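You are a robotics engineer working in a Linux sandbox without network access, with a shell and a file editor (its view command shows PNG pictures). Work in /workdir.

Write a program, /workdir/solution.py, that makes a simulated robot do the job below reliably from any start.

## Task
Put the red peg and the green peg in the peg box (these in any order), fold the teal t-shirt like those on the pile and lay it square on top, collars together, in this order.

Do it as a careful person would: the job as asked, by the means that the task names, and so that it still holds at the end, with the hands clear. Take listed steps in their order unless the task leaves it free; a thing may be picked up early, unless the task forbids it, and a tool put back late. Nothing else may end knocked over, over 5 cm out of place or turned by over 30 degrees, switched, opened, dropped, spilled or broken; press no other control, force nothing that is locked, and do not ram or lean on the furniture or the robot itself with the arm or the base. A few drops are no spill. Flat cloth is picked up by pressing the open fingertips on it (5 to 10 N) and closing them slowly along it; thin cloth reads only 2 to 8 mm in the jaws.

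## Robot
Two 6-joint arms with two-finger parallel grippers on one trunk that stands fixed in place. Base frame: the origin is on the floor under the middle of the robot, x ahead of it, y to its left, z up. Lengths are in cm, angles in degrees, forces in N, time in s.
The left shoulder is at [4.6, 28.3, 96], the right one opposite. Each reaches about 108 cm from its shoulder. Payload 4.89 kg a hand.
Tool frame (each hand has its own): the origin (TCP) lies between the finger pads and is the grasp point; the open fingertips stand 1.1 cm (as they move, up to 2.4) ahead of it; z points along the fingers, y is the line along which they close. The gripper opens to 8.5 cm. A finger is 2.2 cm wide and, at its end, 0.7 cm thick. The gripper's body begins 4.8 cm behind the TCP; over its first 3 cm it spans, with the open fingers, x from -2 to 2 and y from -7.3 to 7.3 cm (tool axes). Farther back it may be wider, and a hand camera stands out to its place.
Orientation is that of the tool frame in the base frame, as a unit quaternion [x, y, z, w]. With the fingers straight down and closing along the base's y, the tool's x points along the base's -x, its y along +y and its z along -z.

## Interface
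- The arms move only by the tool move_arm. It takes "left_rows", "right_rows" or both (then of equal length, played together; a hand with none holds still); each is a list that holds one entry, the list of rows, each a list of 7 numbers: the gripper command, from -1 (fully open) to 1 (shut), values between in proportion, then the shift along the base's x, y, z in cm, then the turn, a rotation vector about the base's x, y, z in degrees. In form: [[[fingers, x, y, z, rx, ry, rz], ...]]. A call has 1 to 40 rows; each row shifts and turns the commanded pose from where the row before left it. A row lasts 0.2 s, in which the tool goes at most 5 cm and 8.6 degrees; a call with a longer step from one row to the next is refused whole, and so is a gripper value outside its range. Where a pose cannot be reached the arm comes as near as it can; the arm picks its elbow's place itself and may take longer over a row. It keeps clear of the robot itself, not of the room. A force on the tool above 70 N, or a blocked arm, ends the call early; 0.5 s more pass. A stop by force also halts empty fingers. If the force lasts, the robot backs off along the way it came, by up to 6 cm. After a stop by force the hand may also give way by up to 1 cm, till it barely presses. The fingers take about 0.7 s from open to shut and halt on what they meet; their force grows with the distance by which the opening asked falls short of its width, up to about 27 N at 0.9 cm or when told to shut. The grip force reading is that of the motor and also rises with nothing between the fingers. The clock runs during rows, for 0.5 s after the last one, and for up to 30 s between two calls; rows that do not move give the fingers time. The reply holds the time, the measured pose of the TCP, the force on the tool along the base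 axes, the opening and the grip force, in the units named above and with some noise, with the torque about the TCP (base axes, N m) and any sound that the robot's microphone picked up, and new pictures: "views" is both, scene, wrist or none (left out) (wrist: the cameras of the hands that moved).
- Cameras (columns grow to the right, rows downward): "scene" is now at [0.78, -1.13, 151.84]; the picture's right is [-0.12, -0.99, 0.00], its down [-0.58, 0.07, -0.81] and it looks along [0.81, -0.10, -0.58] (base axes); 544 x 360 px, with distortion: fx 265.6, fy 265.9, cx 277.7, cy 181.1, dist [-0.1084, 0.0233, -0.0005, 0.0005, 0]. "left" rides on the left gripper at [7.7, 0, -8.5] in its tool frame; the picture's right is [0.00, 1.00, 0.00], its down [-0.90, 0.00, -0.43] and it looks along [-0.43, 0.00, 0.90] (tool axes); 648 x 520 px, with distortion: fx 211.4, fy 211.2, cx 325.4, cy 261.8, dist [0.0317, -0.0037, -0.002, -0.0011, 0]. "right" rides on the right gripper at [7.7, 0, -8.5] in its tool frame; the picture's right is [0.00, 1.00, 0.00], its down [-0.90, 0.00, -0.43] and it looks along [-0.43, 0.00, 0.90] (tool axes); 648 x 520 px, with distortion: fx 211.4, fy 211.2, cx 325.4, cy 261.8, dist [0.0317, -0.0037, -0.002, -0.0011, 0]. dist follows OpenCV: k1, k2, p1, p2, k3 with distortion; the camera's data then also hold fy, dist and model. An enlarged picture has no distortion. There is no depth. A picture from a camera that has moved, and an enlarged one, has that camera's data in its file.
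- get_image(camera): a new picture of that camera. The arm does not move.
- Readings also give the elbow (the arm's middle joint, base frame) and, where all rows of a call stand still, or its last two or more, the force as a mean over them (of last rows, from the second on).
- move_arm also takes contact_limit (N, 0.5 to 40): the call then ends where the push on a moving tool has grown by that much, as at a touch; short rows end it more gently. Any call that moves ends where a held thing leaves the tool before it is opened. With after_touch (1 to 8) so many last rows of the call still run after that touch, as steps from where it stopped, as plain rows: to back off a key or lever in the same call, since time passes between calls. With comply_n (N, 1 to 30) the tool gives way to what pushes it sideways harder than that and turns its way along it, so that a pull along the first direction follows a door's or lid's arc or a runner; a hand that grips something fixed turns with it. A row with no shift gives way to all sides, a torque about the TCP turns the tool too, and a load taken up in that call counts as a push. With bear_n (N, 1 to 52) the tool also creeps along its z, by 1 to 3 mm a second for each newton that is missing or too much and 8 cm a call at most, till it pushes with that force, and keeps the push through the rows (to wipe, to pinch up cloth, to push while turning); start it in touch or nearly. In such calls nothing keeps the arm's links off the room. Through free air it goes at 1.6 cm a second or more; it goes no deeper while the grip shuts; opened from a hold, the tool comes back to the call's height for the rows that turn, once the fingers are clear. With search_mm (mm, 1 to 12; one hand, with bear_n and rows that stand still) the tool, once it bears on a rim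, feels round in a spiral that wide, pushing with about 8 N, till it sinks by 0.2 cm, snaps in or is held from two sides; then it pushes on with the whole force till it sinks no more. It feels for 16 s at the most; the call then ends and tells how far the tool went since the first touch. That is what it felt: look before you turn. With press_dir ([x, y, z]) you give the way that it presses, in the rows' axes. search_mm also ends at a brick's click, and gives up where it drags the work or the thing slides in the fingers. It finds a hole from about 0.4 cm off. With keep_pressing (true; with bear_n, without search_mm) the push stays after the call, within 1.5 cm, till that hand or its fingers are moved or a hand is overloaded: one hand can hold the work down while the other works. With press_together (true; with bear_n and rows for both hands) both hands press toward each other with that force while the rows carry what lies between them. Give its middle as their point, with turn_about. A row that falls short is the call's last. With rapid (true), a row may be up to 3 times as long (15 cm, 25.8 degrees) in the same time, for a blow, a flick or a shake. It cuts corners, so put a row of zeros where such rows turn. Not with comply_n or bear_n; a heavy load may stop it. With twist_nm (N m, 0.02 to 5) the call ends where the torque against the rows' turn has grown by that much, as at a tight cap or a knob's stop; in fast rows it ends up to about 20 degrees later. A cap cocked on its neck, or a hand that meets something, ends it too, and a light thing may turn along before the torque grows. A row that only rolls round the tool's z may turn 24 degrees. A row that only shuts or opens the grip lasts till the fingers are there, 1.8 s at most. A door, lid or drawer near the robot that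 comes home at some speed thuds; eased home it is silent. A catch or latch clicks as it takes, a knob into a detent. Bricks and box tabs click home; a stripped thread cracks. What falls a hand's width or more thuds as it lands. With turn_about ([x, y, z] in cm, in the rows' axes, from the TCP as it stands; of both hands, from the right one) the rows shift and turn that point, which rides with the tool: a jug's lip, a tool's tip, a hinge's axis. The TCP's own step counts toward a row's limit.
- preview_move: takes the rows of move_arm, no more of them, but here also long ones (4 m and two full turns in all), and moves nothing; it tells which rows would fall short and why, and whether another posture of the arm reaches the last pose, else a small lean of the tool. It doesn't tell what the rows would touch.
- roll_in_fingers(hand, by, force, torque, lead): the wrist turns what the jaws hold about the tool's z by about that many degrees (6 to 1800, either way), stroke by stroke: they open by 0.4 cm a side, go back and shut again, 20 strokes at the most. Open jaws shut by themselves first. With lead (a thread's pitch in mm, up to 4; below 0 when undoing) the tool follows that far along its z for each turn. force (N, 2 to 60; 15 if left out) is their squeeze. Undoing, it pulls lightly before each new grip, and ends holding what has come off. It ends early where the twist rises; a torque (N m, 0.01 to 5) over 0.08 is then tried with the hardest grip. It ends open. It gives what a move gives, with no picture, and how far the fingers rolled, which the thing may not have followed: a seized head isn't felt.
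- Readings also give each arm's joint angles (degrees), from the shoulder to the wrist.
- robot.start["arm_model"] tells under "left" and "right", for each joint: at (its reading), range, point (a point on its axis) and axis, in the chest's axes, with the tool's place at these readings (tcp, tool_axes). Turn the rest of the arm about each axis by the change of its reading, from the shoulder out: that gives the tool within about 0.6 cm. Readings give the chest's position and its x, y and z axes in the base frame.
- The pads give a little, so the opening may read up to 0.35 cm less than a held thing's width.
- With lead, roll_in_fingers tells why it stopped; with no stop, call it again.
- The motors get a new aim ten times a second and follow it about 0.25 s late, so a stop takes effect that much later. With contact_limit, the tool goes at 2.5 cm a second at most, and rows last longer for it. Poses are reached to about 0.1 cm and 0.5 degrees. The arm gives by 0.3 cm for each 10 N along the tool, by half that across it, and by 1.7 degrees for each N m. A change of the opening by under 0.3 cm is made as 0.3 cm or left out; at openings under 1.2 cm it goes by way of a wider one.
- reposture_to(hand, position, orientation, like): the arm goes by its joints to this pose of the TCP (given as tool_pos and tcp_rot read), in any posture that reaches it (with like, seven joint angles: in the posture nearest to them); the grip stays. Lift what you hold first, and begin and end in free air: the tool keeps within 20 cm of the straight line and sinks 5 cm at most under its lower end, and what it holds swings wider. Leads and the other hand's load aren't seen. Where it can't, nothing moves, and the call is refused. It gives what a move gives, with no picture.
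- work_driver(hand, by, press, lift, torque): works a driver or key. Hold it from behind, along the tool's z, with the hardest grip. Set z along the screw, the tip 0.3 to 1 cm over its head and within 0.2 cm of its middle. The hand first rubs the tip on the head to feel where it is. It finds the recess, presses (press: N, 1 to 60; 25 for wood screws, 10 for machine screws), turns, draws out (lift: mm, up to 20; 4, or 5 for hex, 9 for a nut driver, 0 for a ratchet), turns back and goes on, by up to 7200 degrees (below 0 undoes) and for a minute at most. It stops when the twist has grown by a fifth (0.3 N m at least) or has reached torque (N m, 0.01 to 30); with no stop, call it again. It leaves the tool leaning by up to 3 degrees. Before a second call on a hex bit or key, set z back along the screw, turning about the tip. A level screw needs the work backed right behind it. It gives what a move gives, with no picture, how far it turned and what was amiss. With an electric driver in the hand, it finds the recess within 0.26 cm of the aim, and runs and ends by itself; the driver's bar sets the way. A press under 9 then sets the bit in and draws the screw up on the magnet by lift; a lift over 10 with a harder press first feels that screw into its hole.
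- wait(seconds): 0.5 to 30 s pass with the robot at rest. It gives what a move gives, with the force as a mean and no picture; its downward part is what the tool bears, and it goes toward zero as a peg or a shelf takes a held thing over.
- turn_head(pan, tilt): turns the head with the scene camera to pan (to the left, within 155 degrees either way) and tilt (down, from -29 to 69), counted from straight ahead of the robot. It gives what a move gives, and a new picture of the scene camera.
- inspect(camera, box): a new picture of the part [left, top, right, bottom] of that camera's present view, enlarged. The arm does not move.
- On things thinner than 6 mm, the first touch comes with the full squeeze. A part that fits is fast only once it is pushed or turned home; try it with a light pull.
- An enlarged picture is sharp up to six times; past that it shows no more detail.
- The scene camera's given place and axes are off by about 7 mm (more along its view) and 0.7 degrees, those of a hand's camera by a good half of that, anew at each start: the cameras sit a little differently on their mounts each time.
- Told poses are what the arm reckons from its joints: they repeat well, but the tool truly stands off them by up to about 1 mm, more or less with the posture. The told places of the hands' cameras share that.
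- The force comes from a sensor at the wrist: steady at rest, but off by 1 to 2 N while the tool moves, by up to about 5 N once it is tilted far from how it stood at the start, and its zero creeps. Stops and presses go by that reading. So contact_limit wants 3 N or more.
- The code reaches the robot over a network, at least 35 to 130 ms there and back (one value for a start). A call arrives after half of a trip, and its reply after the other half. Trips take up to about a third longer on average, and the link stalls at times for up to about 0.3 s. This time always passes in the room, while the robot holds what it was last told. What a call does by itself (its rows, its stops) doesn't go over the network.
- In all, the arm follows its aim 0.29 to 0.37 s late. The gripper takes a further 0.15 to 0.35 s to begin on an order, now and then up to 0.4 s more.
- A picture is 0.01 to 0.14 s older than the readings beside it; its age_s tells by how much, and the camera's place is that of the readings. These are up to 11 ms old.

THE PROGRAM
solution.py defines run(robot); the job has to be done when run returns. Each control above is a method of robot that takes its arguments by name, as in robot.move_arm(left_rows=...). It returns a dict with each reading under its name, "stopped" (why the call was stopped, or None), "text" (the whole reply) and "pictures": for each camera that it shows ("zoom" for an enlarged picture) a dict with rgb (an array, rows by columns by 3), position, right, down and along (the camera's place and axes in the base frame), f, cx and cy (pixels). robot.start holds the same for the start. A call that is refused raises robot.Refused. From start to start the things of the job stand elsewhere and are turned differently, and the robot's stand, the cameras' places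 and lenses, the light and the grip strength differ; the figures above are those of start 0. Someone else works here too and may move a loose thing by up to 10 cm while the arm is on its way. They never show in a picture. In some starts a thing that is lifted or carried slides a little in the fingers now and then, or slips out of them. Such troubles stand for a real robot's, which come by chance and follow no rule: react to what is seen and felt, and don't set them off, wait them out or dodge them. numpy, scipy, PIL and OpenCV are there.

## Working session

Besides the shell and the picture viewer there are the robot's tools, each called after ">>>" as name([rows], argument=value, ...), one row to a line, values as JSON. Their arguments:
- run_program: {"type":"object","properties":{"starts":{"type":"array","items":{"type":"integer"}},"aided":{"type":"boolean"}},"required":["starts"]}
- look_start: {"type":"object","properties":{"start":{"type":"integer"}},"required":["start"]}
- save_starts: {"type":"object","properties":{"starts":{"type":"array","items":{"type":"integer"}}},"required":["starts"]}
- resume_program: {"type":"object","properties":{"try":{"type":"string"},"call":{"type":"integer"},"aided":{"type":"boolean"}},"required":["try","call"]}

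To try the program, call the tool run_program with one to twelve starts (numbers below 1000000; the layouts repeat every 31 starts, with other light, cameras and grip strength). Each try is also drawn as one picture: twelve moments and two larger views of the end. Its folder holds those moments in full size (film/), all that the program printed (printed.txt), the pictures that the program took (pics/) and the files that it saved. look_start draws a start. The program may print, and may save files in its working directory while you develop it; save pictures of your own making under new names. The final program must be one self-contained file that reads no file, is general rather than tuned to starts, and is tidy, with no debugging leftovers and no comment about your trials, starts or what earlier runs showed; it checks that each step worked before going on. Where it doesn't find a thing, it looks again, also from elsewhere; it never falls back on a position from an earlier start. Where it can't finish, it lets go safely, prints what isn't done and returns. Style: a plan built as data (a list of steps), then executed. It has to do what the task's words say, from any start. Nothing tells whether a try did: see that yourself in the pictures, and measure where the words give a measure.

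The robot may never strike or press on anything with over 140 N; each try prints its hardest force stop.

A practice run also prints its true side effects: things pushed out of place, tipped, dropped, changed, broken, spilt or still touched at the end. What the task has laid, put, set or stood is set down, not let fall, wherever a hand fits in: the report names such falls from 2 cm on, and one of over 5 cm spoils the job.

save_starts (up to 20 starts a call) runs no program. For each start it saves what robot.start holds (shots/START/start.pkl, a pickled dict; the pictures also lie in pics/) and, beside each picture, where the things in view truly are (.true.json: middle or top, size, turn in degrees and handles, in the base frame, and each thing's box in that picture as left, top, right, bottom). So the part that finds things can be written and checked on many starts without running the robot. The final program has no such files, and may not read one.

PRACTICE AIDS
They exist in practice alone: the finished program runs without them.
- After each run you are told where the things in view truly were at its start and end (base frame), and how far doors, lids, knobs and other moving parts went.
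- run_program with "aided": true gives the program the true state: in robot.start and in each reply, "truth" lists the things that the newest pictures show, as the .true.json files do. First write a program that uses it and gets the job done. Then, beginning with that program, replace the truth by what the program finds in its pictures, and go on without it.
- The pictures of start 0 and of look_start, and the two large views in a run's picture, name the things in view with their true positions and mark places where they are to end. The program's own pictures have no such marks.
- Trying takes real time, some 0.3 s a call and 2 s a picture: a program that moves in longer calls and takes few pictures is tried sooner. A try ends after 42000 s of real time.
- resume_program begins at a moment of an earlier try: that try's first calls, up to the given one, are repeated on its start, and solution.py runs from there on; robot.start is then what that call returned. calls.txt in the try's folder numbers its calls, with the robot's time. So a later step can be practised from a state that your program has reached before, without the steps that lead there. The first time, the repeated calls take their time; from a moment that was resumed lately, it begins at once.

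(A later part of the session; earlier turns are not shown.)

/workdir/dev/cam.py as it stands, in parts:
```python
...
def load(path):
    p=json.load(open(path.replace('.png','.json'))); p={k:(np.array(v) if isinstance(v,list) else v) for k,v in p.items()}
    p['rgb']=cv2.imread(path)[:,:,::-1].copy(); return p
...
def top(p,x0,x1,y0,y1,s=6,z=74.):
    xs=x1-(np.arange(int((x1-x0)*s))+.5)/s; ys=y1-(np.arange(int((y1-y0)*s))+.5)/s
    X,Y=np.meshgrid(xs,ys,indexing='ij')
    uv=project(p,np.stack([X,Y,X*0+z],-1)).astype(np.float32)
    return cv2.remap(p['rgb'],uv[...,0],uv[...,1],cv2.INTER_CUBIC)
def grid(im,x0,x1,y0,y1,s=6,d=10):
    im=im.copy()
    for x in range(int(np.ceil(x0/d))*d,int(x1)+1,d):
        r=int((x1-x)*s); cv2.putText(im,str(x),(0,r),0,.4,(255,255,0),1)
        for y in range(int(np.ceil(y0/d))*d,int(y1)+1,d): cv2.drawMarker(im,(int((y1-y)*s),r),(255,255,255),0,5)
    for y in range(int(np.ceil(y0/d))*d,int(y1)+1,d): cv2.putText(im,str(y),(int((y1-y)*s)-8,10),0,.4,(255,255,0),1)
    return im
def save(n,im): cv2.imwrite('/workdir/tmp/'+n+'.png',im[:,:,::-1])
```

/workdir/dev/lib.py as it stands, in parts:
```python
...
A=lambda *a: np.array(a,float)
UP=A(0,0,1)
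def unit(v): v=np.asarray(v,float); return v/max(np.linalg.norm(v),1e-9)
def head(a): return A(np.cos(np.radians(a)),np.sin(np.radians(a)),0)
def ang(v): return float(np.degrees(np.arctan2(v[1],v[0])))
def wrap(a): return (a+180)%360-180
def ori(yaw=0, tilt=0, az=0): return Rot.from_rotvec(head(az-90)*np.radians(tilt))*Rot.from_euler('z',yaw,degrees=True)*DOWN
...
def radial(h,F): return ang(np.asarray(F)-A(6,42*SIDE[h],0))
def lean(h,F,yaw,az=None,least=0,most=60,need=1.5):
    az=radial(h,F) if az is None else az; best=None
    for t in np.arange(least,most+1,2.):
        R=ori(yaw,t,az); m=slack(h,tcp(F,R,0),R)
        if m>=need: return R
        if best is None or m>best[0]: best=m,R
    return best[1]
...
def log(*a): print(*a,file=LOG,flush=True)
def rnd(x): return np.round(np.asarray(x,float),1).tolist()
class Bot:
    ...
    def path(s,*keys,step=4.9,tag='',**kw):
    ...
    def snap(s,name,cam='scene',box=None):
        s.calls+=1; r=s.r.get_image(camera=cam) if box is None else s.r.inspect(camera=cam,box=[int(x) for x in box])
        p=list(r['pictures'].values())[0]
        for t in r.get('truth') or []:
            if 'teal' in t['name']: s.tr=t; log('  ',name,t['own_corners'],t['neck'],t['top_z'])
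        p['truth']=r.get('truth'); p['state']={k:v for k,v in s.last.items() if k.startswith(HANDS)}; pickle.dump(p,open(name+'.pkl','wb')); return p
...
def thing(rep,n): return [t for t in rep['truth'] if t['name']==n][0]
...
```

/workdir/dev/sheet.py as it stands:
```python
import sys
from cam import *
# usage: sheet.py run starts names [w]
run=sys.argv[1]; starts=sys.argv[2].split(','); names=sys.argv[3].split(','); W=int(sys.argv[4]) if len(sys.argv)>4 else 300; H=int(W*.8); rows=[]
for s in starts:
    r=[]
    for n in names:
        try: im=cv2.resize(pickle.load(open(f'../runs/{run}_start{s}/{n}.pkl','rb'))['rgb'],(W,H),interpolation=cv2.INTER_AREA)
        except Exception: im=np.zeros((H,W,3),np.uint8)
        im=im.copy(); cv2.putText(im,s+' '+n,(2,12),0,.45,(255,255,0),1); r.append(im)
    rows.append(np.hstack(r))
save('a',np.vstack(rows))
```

View /workdir/tmp/a.png

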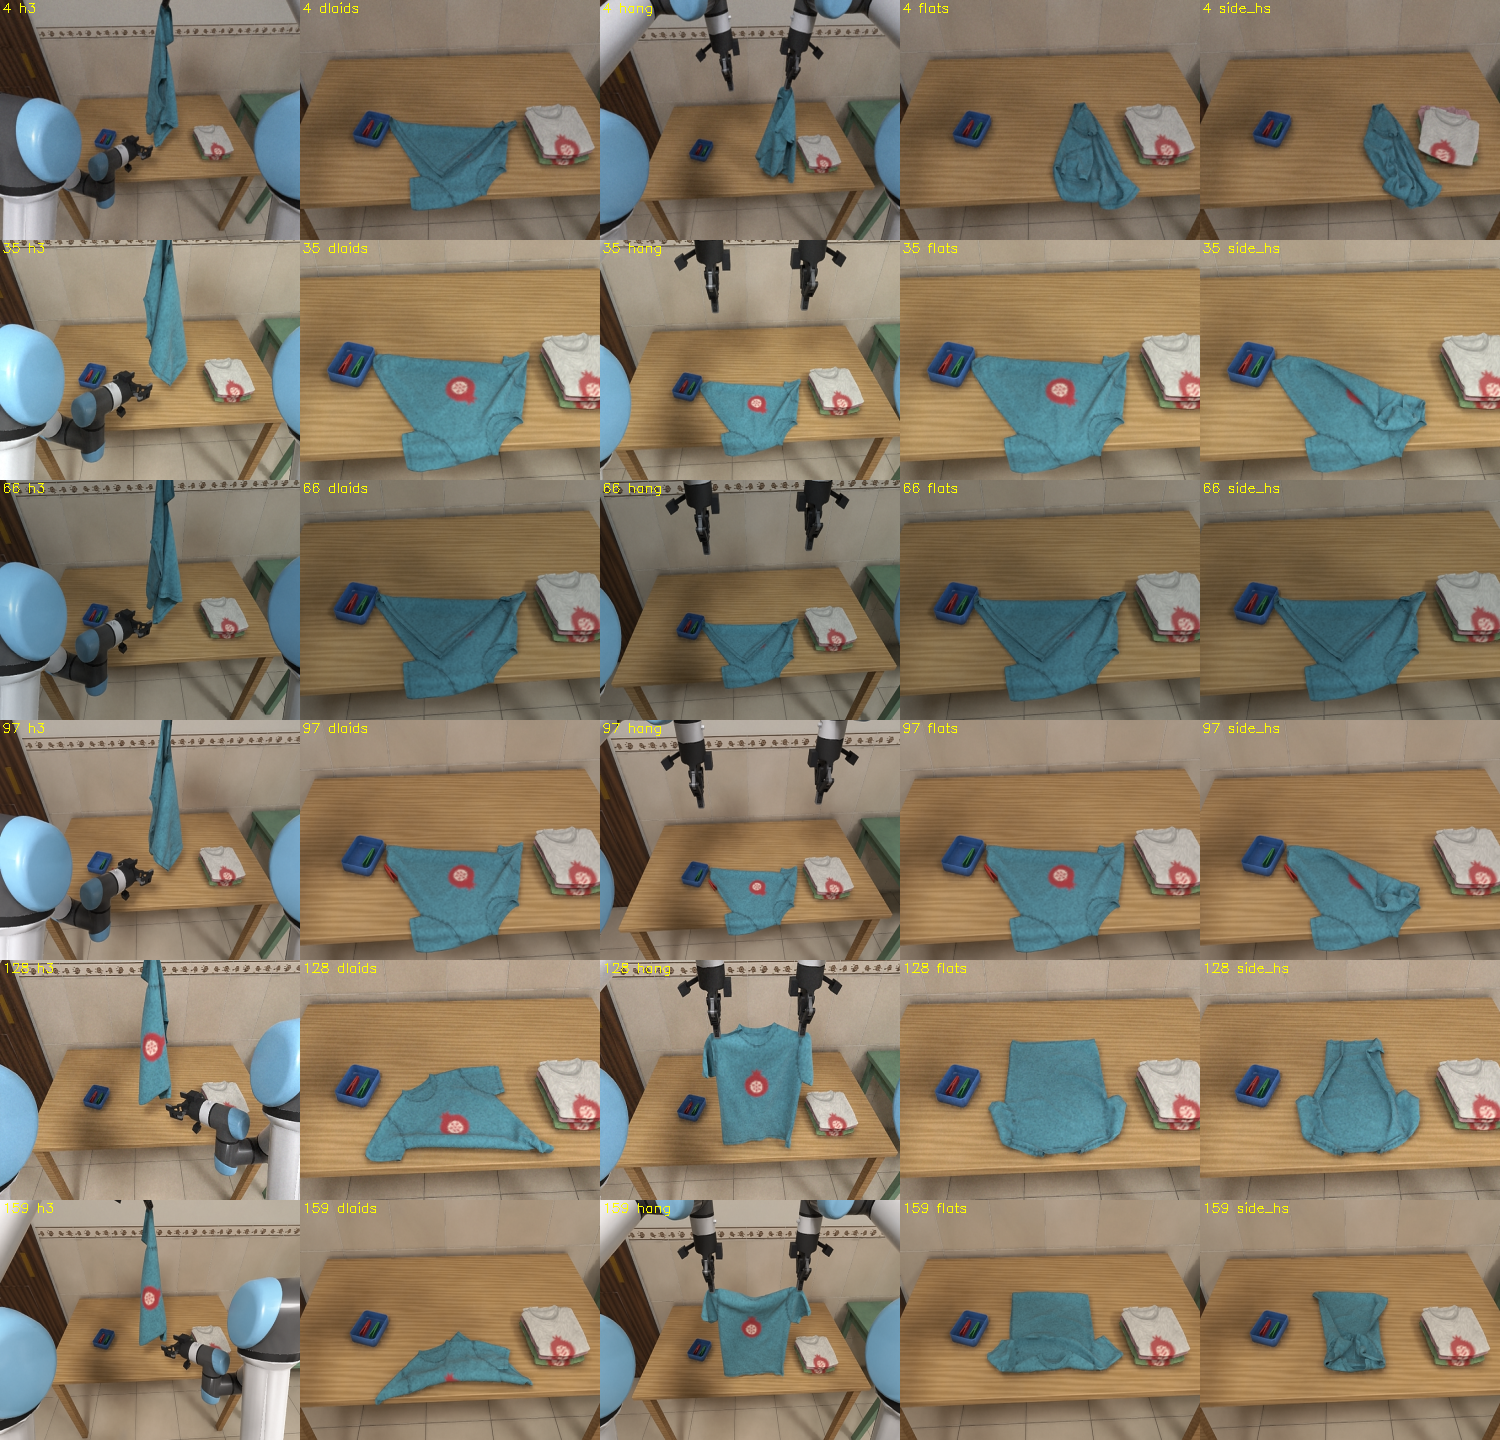

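```bash
cd /workdir/dev; rm ../tmp/a.png; python3 - <<'E'
from cam import *
L=lambda n:pickle.load(open(f'../runs/009_start128/{n}.pkl','rb'))
ims=[cv2.resize(L(n)['rgb'],(500,450),interpolation=cv2.INTER_AREA) for n in ('hang','flung38','mid')]
r=[]
for n in ('flat','side_h','side_c'):
    p=L(n); t=[t for t in p['truth'] if 'teal' in t['name']][0]; x0,x1,y0,y1,s=52,112,-38,28,7.5
    im=grid(top(p,x0,x1,y0,y1,s,74.3),x0,x1,y0,y1,s)
    for q in t['own_corners']+[t['neck']]: cv2.circle(im,(int((y1-q[1])*s),int((x1-q[0])*s)),3,(255,0,0),-1)
    r.append(cv2.resize(im,(500,450)))
r2=[cv2.resize(L(n)['rgb'][200:,150:-150],(500,450),interpolation=cv2.INTER_AREA) for n in ('flats','side_hs','side_cs')]
save('a',np.vstack([np.hstack(ims),np.hstack(r),np.hstack(r2)]))
E
```

```text
(no output)
```

View /workdir/tmp/a.png

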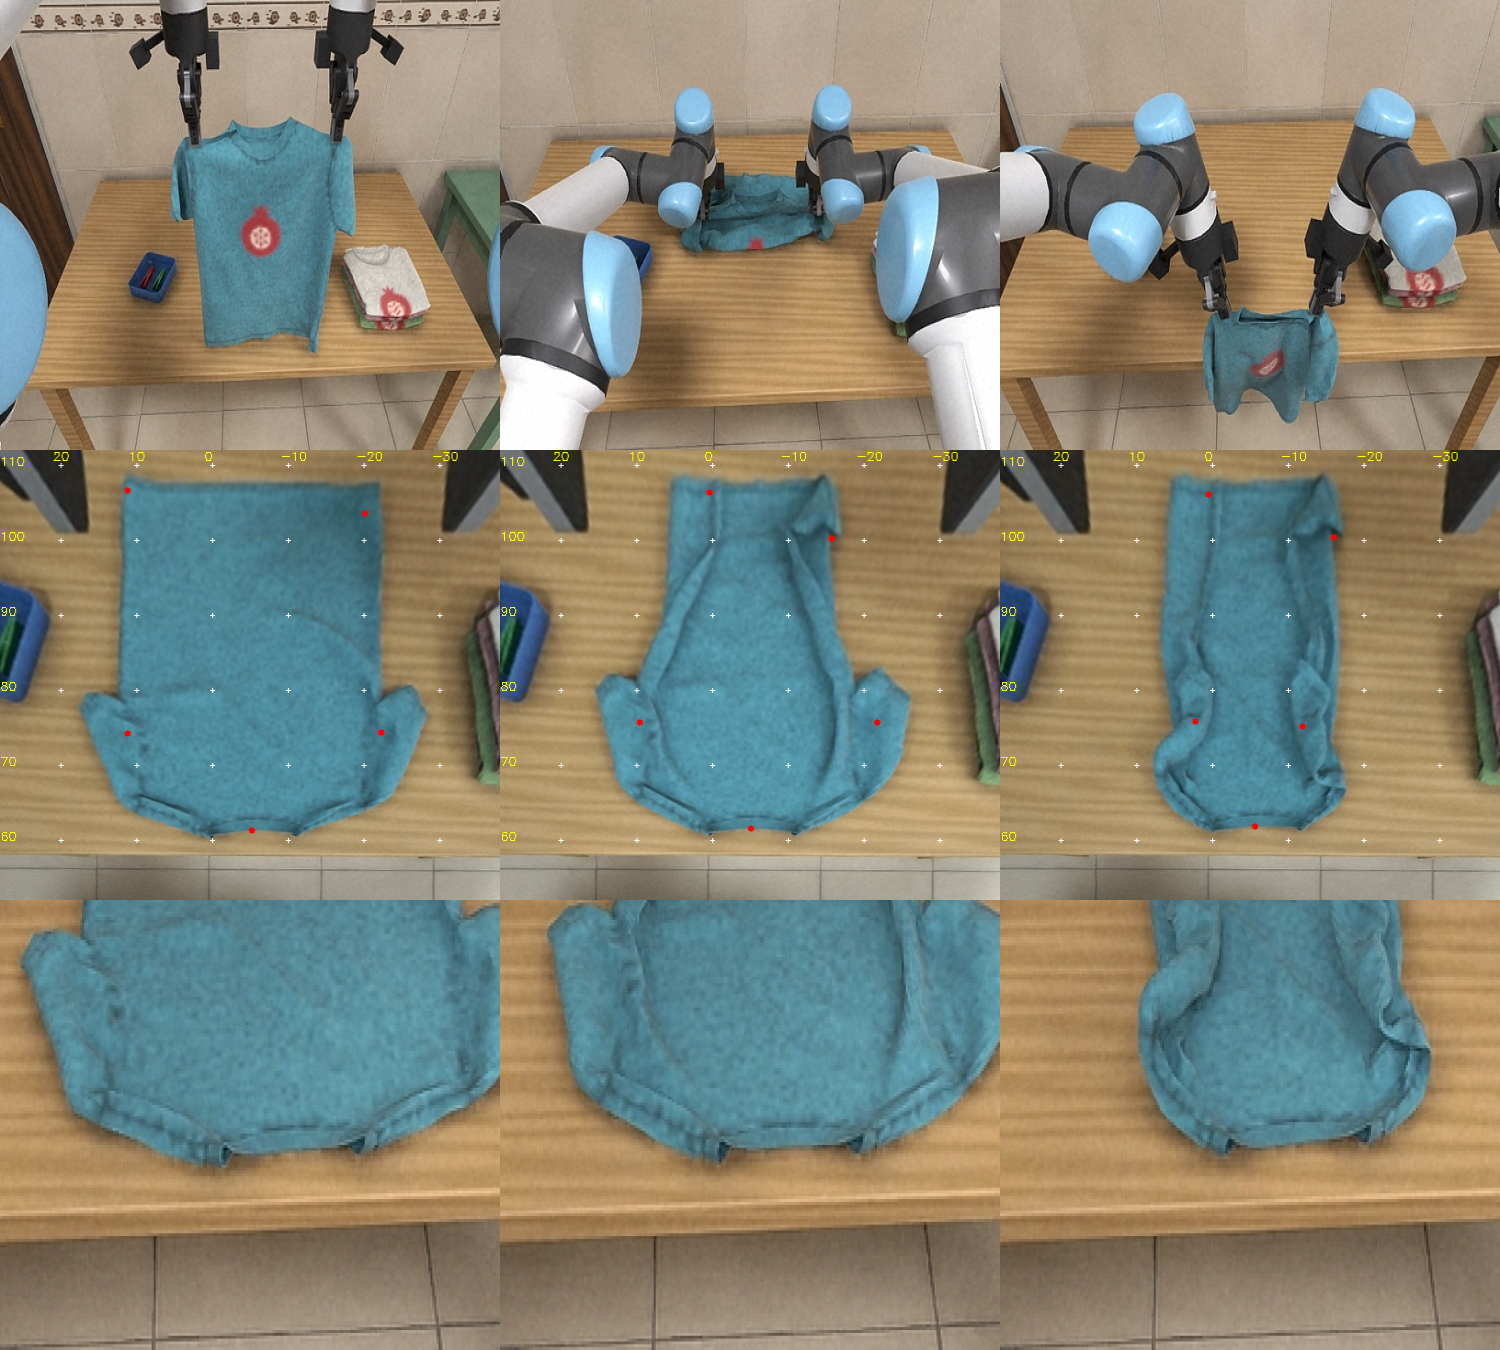

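```bash
cd /workdir/dev; python3 - <<'E'
from cam import *
L=lambda r,n:cv2.resize(pickle.load(open(f'../runs/{r}/{n}.pkl','rb'))['rgb'],(400,330),interpolation=cv2.INTER_AREA)
save('a',np.vstack([np.hstack([L('008_start97','hang'),L('008_start97','end'),L('008_start159','hang'),L('008_start159','end')]),
 np.hstack([L('009_start159',n) for n in ('flats','side_cs','mid','packets')]),np.hstack([L('009_start159',n) for n in ('carry','hover','placed','finals')])]))
E
grep -E "above|hem|grab|pre |half|cuff" ../runs/009_start159/log.txt | cut -c1-60; grep -n "peg" ../runs/009_start97/log.txt | cut -c1-100
```

```text
{'F': 0, 's': 17, 'order': 'ch', 'bite': 0, 'half': 'hem1'}
10 above n=8 t=28.0 real=167 | l [81.2, 9.8, 77.6] F[0.5, 0.
15 pre n=3 t=37.4 real=521 | r [60.1, -12.6, 95.2] F[0.4, -0
18 grab n=10 t=51.6 real=902 | r [72.6, -1.1, 86.9] F[1.1, 0
30 above n=8 t=74.4 real=1433 | l [64.5, 15.1, 77.7] F[0.0, 
44 above n=8 t=100.6 real=1952 | l [77.4, 16.7, 77.6] F[0.2,
45 cuff n=8 t=105.2 real=2057 | l [77.4, 16.7, 76.6] F[0.3, 
48 above n=8 t=113.4 real=2160 | r [75.9, -26.1, 77.6] F[0.4
49 cuff n=8 t=117.0 real=2235 | r [75.9, -26.1, 76.6] F[-0.1
57 above n=9 t=131.6 real=2359 | l [93.9, 12.2, 77.8] F[0.4,
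58 hem n=8 t=135.2 real=2375 | l [93.9, 12.2, 76.6] F[-0.2, 
61 above n=9 t=142.9 real=2403 | r [95.6, -20.0, 77.7] F[0.0
62 hem n=8 t=146.6 real=2473 | r [95.6, -20.0, 76.6] F[0.3, 
70 above n=10 t=160.5 real=2546 | r [99.5, -4.1, 77.4] F[0.7
71 half1 n=8 t=177.7 real=2865 | r [99.5, -4.1, 76.6] F[0.9,
80 above n=9 t=193.7 real=3004 | r [86.2, -4.6, 78.2] F[0.8,
3:3 peg n=33 t=10.9 real=47 | l [86.0, 30.5, 88.6] F[0.6, 0.2, -0.5] o3.19 g0 
4:4 peg n=38 t=19.4 real=92 | l [84.7, 26.6, 88.8] F[0.3, 0.4, -0.5] o3.19 g0 
```

View /workdir/tmp/a.png

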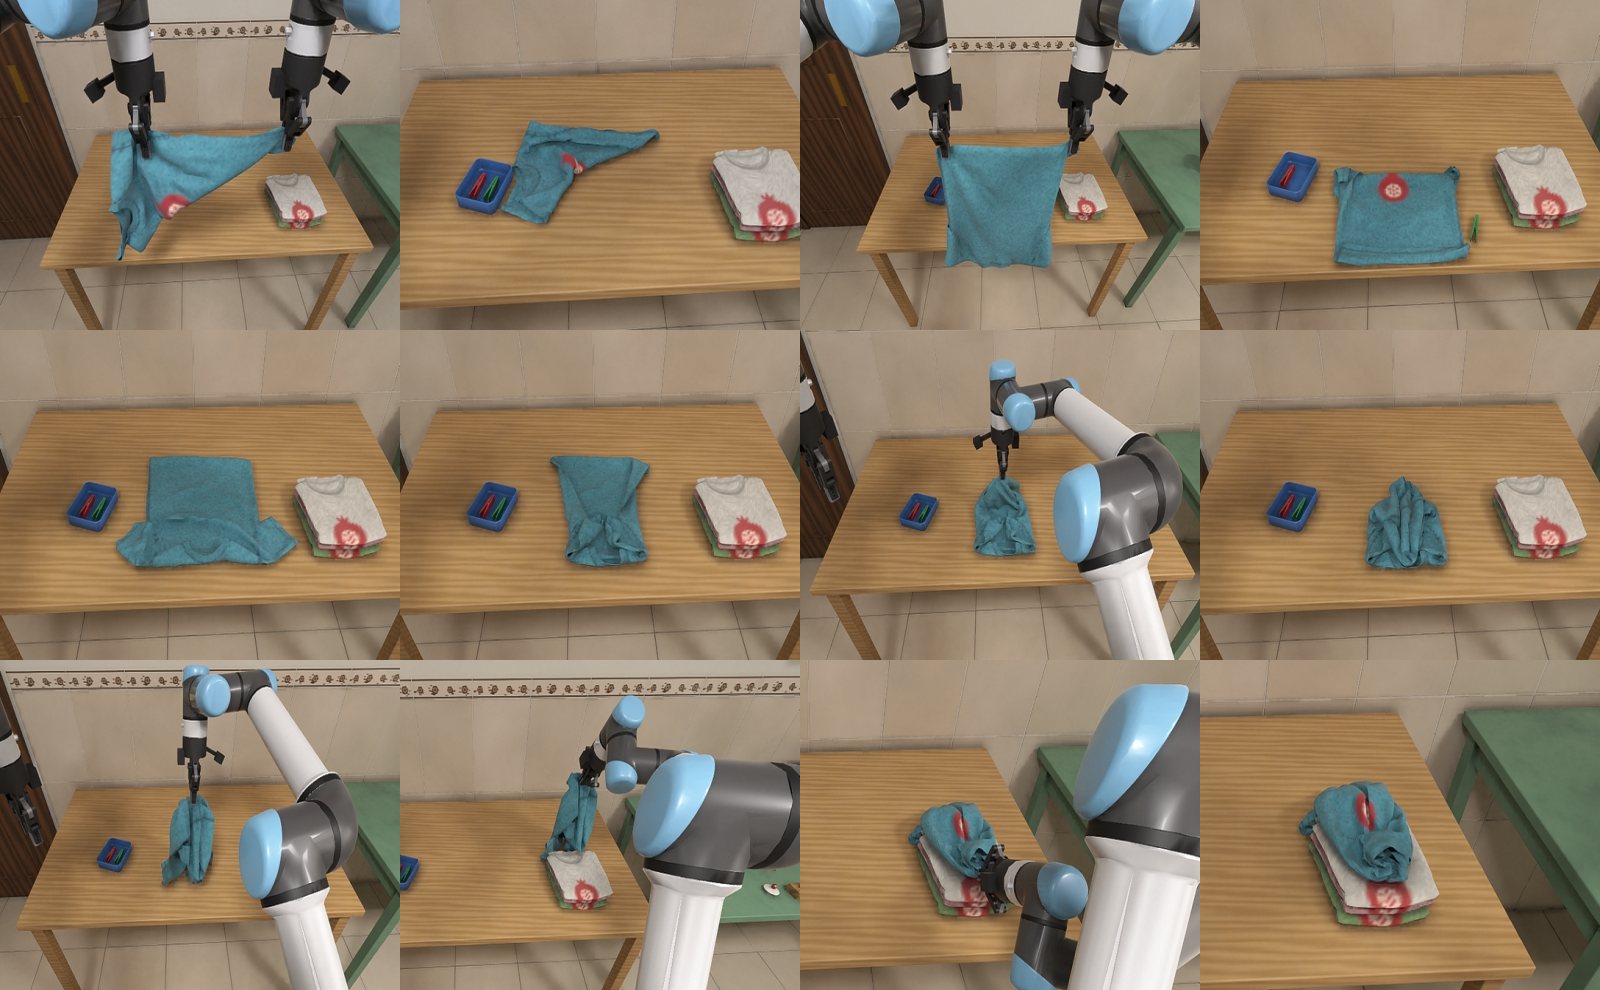

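```bash
cd /workdir
cd dev; cat > e6.py <<'E'
def at(p,h): return A(p[0],p[1],74+h)
def piles(r): return sorted([t for t in r['truth'] if t['name']=='folded t-shirt'],key=lambda t:-t['centre'][2])
def best(p): return min(HANDS,key=lambda h:np.linalg.norm((np.asarray(p)-A(6,42*SIDE[h],0))[:2]))
def park(h): return (A(45,52*SIDE[h],105),ori(-20*SIDE[h]),8.5)
def view(b,name,p,h=None,H=26):
    h=h or best(p); az=radial(h,p); base=A(6,42*SIDE[h],0); d=min(np.linalg.norm((p-base)[:2])-2,92)
    F=at(base+head(az)*d,H); b.path({h:(F,ori(az,0,az),8.5),OTHER[h]:park(OTHER[h])},dict(n=1),step=10,tag='view'); r=b.snap(name,cam=h)
    ps=piles(r)
    if name.startswith('pile'): log('   PILE',[(t['centre'],t['yaw'],t['tilt']) for t in ps])
    if name.startswith('box'): log('   BOX',[(t['name'],t['centre'],t['yaw'],t['tilt']) for t in r['truth'] if 'peg' in t['name'] and 'centre' in t])
    return r
def run(robot):
    b=Bot(robot); rng=np.random.default_rng(int(robot.start['pictures']['scene']['f']*10)); V=int(rng.integers(1000))
    b.path({h:park(h) for h in HANDS},step=10); robot.turn_head(pan=0,tilt=40); r=b.snap('scene')
    for n in ('red peg','green peg','peg box','teal t-shirt'):
        try: p=np.array(thing(r,n)['centre'])
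        except IndexError: log('unseen',n); continue
        view(b,n.split()[0 if n!='peg box' else 1],p+A(*rng.normal(0,2,2),0))
    t=piles(r)[0]; c=np.array(t['centre']); view(b,'pile0',c); h=best(c); az=radial(h,c); u=unit(at(c,0)-at(thing(r,'teal t-shirt')['centre'],0)); eu=np.cross(UP,u)
    for i,(press,d,turn) in enumerate(((0.25,-eu*6+u*3,0),(0.6,eu*6-u*3,15))):
        F=at(c,9); R=lean(h,F,az,most=34); b.path({h:(F+UP*6,R,8.0),'step':10},{h:(F,)},tag='above')
        b.path({h:(F-UP*5,)},step=1,contact_limit=4,tag='touch'); F=b.F(h)-UP*press
        b.path({h:(F,)},dict(n=1),tag='press'); b.path({h:(F+d,Rot.from_euler('z',turn,degrees=True)*b.R[h])},step=2,tag='drag'); b.path({h:(b.F(h)+UP*8,)})
        t=piles(view(b,'pile%d'%(i+1),c))[0]; c=np.array(t['centre'])
    a=t['yaw']+90; d=head(a+90); F=at(c-d*14,0.5); R=ori(a+90 if h=='right' else a-90)
    R=lean(h,F,a+90 if h=='right' else a-90,az=a+90,most=20)
    b.path({h:(F+UP*12,R,8.0),'step':10},{h:(F,)},tag='beside'); b.path({h:(F+d*8,)},step=2,tag='push'); b.path({h:(F+d*6,)},{h:(F+d*6+UP*12,)})
    view(b,'pile3',c)
    try: t=thing(r,'peg box')
    except IndexError: return
    c=np.array(t['centre']); h='left'; az=radial(h,c); k=min(range(4),key=lambda k:abs(wrap(t['yaw']+90*k-az-90))); n=head(t['yaw']+90*k); p=at(c+n*(5.3 if k%2==0 else 6.3),1.3)
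    R=lean(h,p,ang(n)-90,az=ang(n)-90,most=34)
    b.path({h:(p+UP*10,R,3),'right':park('right'),'step':10},{h:(p,)},tag='wall'); b.path({h:(None,None,0)},tag='shut'); log(b.last['text'][:600])
    q=p+n*8-eu*3; b.path({h:(p+UP*1,)},{h:(q+UP*1,)},{h:(q,)},step=3,tag='move'); b.path({h:(None,None,3)},tag='open'); b.path({h:(q+UP*10,)}); view(b,'box1',c+n*8,h); log('want',rnd(c+q-p))
    F=b.F(h)
    b.path({h:(None,None,3.5)},tag='t0'); b.path({h:(F-UP*.18,None,0),'n':4},dict(n=1),tag='t1'); log(b.last['text'][:600])
    b.path({h:(F,None,3.5)},tag='t0'); b.path({h:(F-UP*.02,None,1.4),'n':3},{h:(None,None,0)},tag='t2')
    b.path({h:(F,None,3.5)},tag='t0'); b.path({h:(F-UP*2,None,0),'n':4},tag='t3')
E
cat lib.py e6.py > ../solution.py; python3 -c "compile(open('../solution.py').read(),'s','exec')"
```

```text
(no output)
```

>>> run_program(starts=[0,5,11,14,21,22], aided=true)

```text
start 0: the program crashed; ended at 9 s after 9 calls; force stops 0; side effects: none; picture: runs/010_start0/film.png
truly, at the start (base frame, cm): red peg middle [80.5, 1.0, 74.8], turned -10.0 degrees; eid pegs top [92.2, 24.4, 74.4], turned -69.0 degrees; green peg middle [86.1, -34.1, 74.8], turned -9.0 degrees; teal t-shirt middle [91.5, -13.8, 76.6], its own corners (two of the hem, then the upper outer ends) [[86.0, -16.1, 74.6], [88.5, -11.5, 74.2], [92.4, -17.2, 74.1], [91.3, 0.8, 74.7]], the middle of its top edge [95.4, -10.0, 74.2], 20% lying open
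truly, at the end (base frame, cm): red peg middle [80.5, 1.0, 74.8], turned -10.0 degrees; eid pegs top [92.2, 24.4, 74.4], turned -69.0 degrees; green peg middle [86.1, -34.1, 74.8], turned -9.0 degrees; teal t-shirt middle [91.5, -13.8, 76.6], its own corners (two of the hem, then the upper outer ends) [[86.0, -16.1, 74.6], [88.5, -11.5, 74.2], [92.4, -17.2, 74.1], [91.3, 0.8, 74.7]], the middle of its top edge [95.4, -10.0, 74.2], 20% lying open; folded t-shirt middle [90.4, -53.2, 79.2], turned -113.0 degrees
Traceback (most recent call last):
  File "solution.py", line 146, in run
    t=piles(r)[0]; c=np.array(t['centre']); view(b,'pile0',c); h=best(c); az=radial(h,c); u=unit(at(c,0)-at(thing(r,'teal t-shirt')['centre'],0)); eu=np.cross(UP,u)
      ~~~~~~~~^^^
IndexError: list index out of range

start 5: the program crashed; ended at 10 s after 9 calls; force stops 0; side effects: none; picture: runs/010_start5/film.png
truly, at the start (base frame, cm): red peg middle [84.4, 8.5, 74.8], turned 2.0 degrees; eid pegs top [82.0, 28.3, 74.4], turned -119.0 degrees; green peg middle [83.5, -24.6, 74.8], turned -19.0 degrees; teal t-shirt middle [86.5, -8.8, 76.6], its own corners (two of the hem, then the upper outer ends) [[81.0, -11.1, 74.6], [83.5, -6.5, 74.2], [87.4, -12.2, 74.1], [86.3, 5.8, 74.7]], the middle of its top edge [90.4, -5.0, 74.2], 20% lying open; peg box middle [82.0, 28.3, 75.7], turned -119.0 degrees; folded t-shirt middle [94.3, -47.8, 79.2], turned -67.0 degrees; folded t-shirt middle [95.3, -47.7, 77.1], turned -66.0 degrees
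truly, at the end (base frame, cm): red peg middle [84.4, 8.5, 74.8], turned 2.0 degrees; eid pegs top [82.0, 28.3, 74.4], turned -119.0 degrees; green peg middle [83.5, -24.6, 74.8], turned -19.0 degrees; teal t-shirt middle [86.5, -8.8, 76.6], its own corners (two of the hem, then the upper outer ends) [[81.0, -11.1, 74.6], [83.5, -6.5, 74.2], [87.4, -12.2, 74.1], [86.3, 5.8, 74.7]], the middle of its top edge [90.4, -5.0, 74.2], 20% lying open
Traceback (most recent call last):
  File "solution.py", line 146, in run
    t=piles(r)[0]; c=np.array(t['centre']); view(b,'pile0',c); h=best(c); az=radial(h,c); u=unit(at(c,0)-at(thing(r,'teal t-shirt')['centre'],0)); eu=np.cross(UP,u)
      ~~~~~~~~^^^
IndexError: list index out of range

start 11: the program crashed; ended at 9 s after 9 calls; force stops 0; side effects: none; picture: runs/010_start11/film.png
truly, at the start (base frame, cm): red peg middle [76.5, -8.1, 74.8], turned -7.0 degrees; eid pegs top [89.5, -0.8, 74.4], turned -83.0 degrees; green peg middle [73.0, -45.0, 74.8], turned -34.0 degrees; teal t-shirt middle [86.5, -28.8, 76.6], its own corners (two of the hem, then the upper outer ends) [[81.0, -31.1, 74.6], [83.5, -26.4, 74.2], [87.4, -32.2, 74.1], [86.3, -14.2, 74.7]], the middle of its top edge [90.4, -25.0, 74.2], 20% lying open
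truly, at the end (base frame, cm): red peg middle [76.5, -8.1, 74.8], turned -7.0 degrees; eid pegs top [89.5, -0.8, 74.4], turned -83.0 degrees; green peg middle [73.0, -45.0, 74.8], turned -34.0 degrees; teal t-shirt middle [86.5, -28.8, 76.6], its own corners (two of the hem, then the upper outer ends) [[81.0, -31.1, 74.6], [83.5, -26.4, 74.2], [87.4, -32.2, 74.1], [86.3, -14.2, 74.7]], the middle of its top edge [90.4, -25.0, 74.2], 20% lying open; folded t-shirt middle [94.6, -55.9, 79.2], turned -86.0 degrees; folded t-shirt middle [95.9, -55.6, 77.1], turned -85.0 degrees; folded t-shirt middle [95.3, -55.3, 75.0], turned -87.0 degrees; peg box middle [89.5, -0.8, 75.7], turned -83.0 degrees
Traceback (most recent call last):
  File "solution.py", line 146, in run
    t=piles(r)[0]; c=np.array(t['centre']); view(b,'pile0',c); h=best(c); az=radial(h,c); u=unit(at(c,0)-at(thing(r,'teal t-shirt')['centre'],0)); eu=np.cross(UP,u)
      ~~~~~~~~^^^
IndexError: list index out of range

start 14: the program crashed; ended at 9 s after 9 calls; force stops 0; side effects: none; picture: runs/010_start14/film.png
truly, at the start (base frame, cm): red peg middle [76.9, 13.9, 74.8], turned 28.0 degrees; eid pegs top [92.4, 14.5, 74.4], turned -97.0 degrees; green peg middle [84.5, -38.8, 74.8], turned -38.0 degrees; teal t-shirt middle [91.5, -13.8, 76.6], its own corners (two of the hem, then the upper outer ends) [[86.0, -16.1, 74.6], [88.5, -11.5, 74.2], [92.4, -17.2, 74.1], [91.3, 0.8, 74.7]], the middle of its top edge [95.4, -10.0, 74.2], 20% lying open; folded t-shirt middle [90.1, -55.0, 79.2], turned -100.0 degrees; folded t-shirt middle [91.0, -56.0, 77.1], turned -99.0 degrees; folded t-shirt middle [90.5, -55.5, 75.0], turned -102.0 degrees; peg box middle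 [92.4, 14.5, 75.7], turned -97.0 degrees
truly, at the end (base frame, cm): red peg middle [76.9, 13.9, 74.8], turned 28.0 degrees; eid pegs top [92.4, 14.5, 74.4], turned -97.0 degrees; green peg middle [84.5, -38.8, 74.8], turned -38.0 degrees; teal t-shirt middle [91.5, -13.8, 76.6], its own corners (two of the hem, then the upper outer ends) [[86.0, -16.1, 74.6], [88.5, -11.5, 74.2], [92.4, -17.2, 74.1], [91.3, 0.8, 74.7]], the middle of its top edge [95.4, -10.0, 74.2], 20% lying open; peg box middle [92.4, 14.5, 75.7], turned -97.0 degrees; folded t-shirt middle [90.1, -55.0, 79.2], turned -100.0 degrees
Traceback (most recent call last):
  File "solution.py", line 146, in run
    t=piles(r)[0]; c=np.array(t['centre']); view(b,'pile0',c); h=best(c); az=radial(h,c); u=unit(at(c,0)-at(thing(r,'teal t-shirt')['centre'],0)); eu=np.cross(UP,u)
      ~~~~~~~~^^^
IndexError: list index out of range

start 21: the program crashed; ended at 10 s after 9 calls; force stops 0; side effects: none; picture: runs/010_start21/film.png
truly, at the start (base frame, cm): red peg middle [65.8, 40.9, 74.8], turned -18.0 degrees; eid pegs top [85.3, 40.5, 74.4], turned -70.0 degrees; green peg middle [71.0, -5.4, 74.8], turned -39.0 degrees; teal t-shirt middle [81.5, 16.2, 76.6], its own corners (two of the hem, then the upper outer ends) [[76.0, 13.9, 74.6], [78.5, 18.5, 74.2], [82.4, 12.8, 74.1], [81.4, 30.8, 74.7]], the middle of its top edge [85.5, 20.0, 74.2], 20% lying open; folded t-shirt middle [75.5, -23.3, 79.2], turned -84.0 degrees; folded t-shirt middle [76.8, -22.8, 77.1], turned -83.0 degrees; folded t-shirt middle [76.2, -22.5, 75.0], turned -86.0 degrees; peg box middle [85.3, 40.5, 75.7], turned -70.0 degrees
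truly, at the end (base frame, cm): red peg middle [65.8, 40.9, 74.8], turned -18.0 degrees; eid pegs top [85.3, 40.5, 74.4], turned -70.0 degrees; green peg middle [71.0, -5.4, 74.8], turned -39.0 degrees; teal t-shirt middle [81.5, 16.2, 76.6], its own corners (two of the hem, then the upper outer ends) [[76.0, 13.9, 74.6], [78.5, 18.5, 74.2], [82.4, 12.8, 74.1], [81.4, 30.8, 74.7]], the middle of its top edge [85.5, 20.0, 74.2], 20% lying open; peg box middle [85.3, 40.5, 75.7], turned -70.0 degrees
Traceback (most recent call last):
  File "solution.py", line 146, in run
    t=piles(r)[0]; c=np.array(t['centre']); view(b,'pile0',c); h=best(c); az=radial(h,c); u=unit(at(c,0)-at(thing(r,'teal t-shirt')['centre'],0)); eu=np.cross(UP,u)
      ~~~~~~~~^^^
IndexError: list index out of range

start 22: the program ran to its end; ended at 38 s after 30 calls; force stops 0; side effects: eid pile was pushed out of place; picture: runs/010_start22/film.png
truly, at the start (base frame, cm): red peg middle [85.1, -13.7, 74.8], turned -21.0 degrees; eid pegs top [101.9, -7.0, 74.4], turned -168.0 degrees; green peg middle [65.5, -35.1, 74.8], turned -76.0 degrees; teal t-shirt middle [83.2, -39.1, 76.6], its own corners (two of the hem, then the upper outer ends) [[77.7, -36.8, 74.6], [82.8, -35.3, 74.2], [81.5, -42.1, 74.1], [93.4, -28.7, 74.7]], the middle of its top edge [88.7, -39.2, 74.2], 20% lying open; folded t-shirt middle [59.9, -71.6, 79.2], turned -114.0 degrees; folded t-shirt middle [60.8, -72.3, 77.1], turned -113.0 degrees; folded t-shirt middle [60.6, -71.4, 75.0], turned -115.0 degrees
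truly, at the end (base frame, cm): red peg middle [85.1, -13.7, 74.8], turned -21.0 degrees; eid pegs top [101.9, -7.0, 74.4], turned -168.0 degrees; green peg middle [65.5, -35.1, 74.8], turned -76.0 degrees; teal t-shirt middle [83.2, -39.1, 76.6], its own corners (two of the hem, then the upper outer ends) [[77.7, -36.8, 74.6], [82.8, -35.3, 74.2], [81.5, -42.1, 74.1], [93.4, -28.7, 74.7]], the middle of its top edge [88.7, -39.2, 74.2], 20% lying open; folded t-shirt middle [62.6, -66.0, 79.2], turned -99.0 degrees; folded t-shirt middle [63.5, -66.6, 77.1], turned -98.0 degrees; folded t-shirt middle [63.1, -66.6, 75.0], turned -101.0 degrees
```

```bash
cd /workdir; cut -c1-230 runs/010_start22/log.txt | grep -v " view "; cd dev; python3 sheet.py 010 0,5,11,14,21,22 scene,red,green,box,teal 300
```

```text
1  n=5 t=2.6 real=6 | l [45.1, 52.0, 106.1] F[-0.4, -0.2, -0.4] o8.52 g0 | r [45.0, -52.0, 106.1] F[-0.2, 0.2, 0.1] o8.52 g0 
   scene [[77.7, -36.8, 74.6], [82.8, -35.3, 74.2], [81.5, -42.1, 74.1], [93.4, -28.7, 74.7]] [88.7, -39.2, 74.2] 82.1
   red [[77.7, -36.8, 74.6], [82.8, -35.3, 74.2], [81.5, -42.1, 74.1], [93.4, -28.7, 74.7]] [88.7, -39.2, 74.2] 82.1
   green [[77.7, -36.8, 74.6], [82.8, -35.3, 74.2], [81.5, -42.1, 74.1], [93.4, -28.7, 74.7]] [88.7, -39.2, 74.2] 82.1
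unseen peg box
   teal [[77.7, -36.8, 74.6], [82.8, -35.3, 74.2], [81.5, -42.1, 74.1], [93.4, -28.7, 74.7]] [88.7, -39.2, 74.2] 82.1
   pile0 [[77.7, -36.8, 74.6], [82.8, -35.3, 74.2], [81.5, -42.1, 74.1], [93.4, -28.7, 74.7]] [88.7, -39.2, 74.2] 82.1
   PILE [([59.9, -71.6, 79.2], -114.0, 0), ([60.8, -72.3, 77.1], -113.0, 0), ([60.6, -71.4, 75.0], -115.0, 0)]
11 above n=4 t=13.9 real=47 | r [59.9, -71.6, 84.2] F[0.2, 0.4, 0.2] o8.04 g0 
12 touch n=5 t=16.1 real=54 | r [59.9, -71.6, 81.4] F[-0.1, -0.2, -0.4] o8.04 g0 stopped in row 4 (right hand): the force on the tool changed by as much as was asked; the commanded pose now lies on the
   OFF {'right': np.float64(2.118269043748098)} []
13 press n=2 t=17.2 real=63 | r [59.9, -71.6, 81.2] F[0.1, 0.2, 1.9] o8.04 g0 
14 drag n=4 t=18.7 real=79 | r [53.2, -70.5, 81.3] F[1.1, 0.4, 1.7] o8.04 g0 
15  n=2 t=19.8 real=86 | r [53.3, -70.6, 89.2] F[-0.3, 0.2, -0.5] o8.04 g0 
   pile1 [[77.7, -36.8, 74.6], [82.8, -35.3, 74.2], [81.5, -42.1, 74.1], [93.4, -28.7, 74.7]] [88.7, -39.2, 74.2] 82.1
   PILE [([55.5, -71.0, 79.2], -117.0, 0), ([56.6, -71.6, 77.1], -116.0, 0), ([56.6, -70.7, 75.0], -118.0, 0)]
18 above n=4 t=22.7 real=96 | r [55.5, -71.0, 84.3] F[0.2, -0.3, 0.3] o8.04 g0 
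19 touch n=5 t=24.9 real=103 | r [55.5, -71.0, 81.4] F[0.5, -0.5, 0.0] o8.04 g0 stopped in row 4 (right hand): the force on the tool changed by as much as was asked; the commanded pose now lies on the
   OFF {'right': np.float64(2.1277963527656962)} []
20 press n=2 t=26.1 real=111 | r [55.5, -71.0, 81.0] F[-1.2, 0.8, 5.6] o8.08 g1 
21 drag n=4 t=27.6 real=122 | r [62.0, -72.1, 81.0] F[-4.0, 0.0, 5.3] o8.08 g2 
22  n=2 t=28.7 real=130 | r [62.1, -72.1, 88.8] F[-0.1, 0.0, -0.3] o8.04 g0 
   pile2 [[77.7, -36.8, 74.6], [82.8, -35.3, 74.2], [81.5, -42.1, 74.1], [93.4, -28.7, 74.7]] [88.7, -39.2, 74.2] 82.1
   PILE [([62.0, -72.1, 79.2], -103.0, 0), ([62.8, -72.5, 77.1], -102.0, 0), ([62.5, -71.9, 75.0], -104.0, 0)]
25 beside n=10 t=32.8 real=141 | r [58.9, -85.7, 75.7] F[-0.1, 0.3, 0.2] o7.92 g0 
26 push n=5 t=34.5 real=151 | r [60.7, -77.9, 75.8] F[-0.5, -0.8, -0.1] o7.92 g0 
27  n=4 t=36.0 real=155 | r [60.2, -79.8, 87.7] F[0.4, 0.9, -0.2] o7.92 g0 
   pile3 [[77.7, -36.8, 74.6], [82.8, -35.3, 74.2], [81.5, -42.1, 74.1], [93.4, -28.7, 74.7]] [88.7, -39.2, 74.2] 82.1
   PILE [([62.6, -66.0, 79.2], -99.0, 0), ([63.5, -66.6, 77.1], -98.0, 0), ([63.1, -66.6, 75.0], -101.0, 0)]
```

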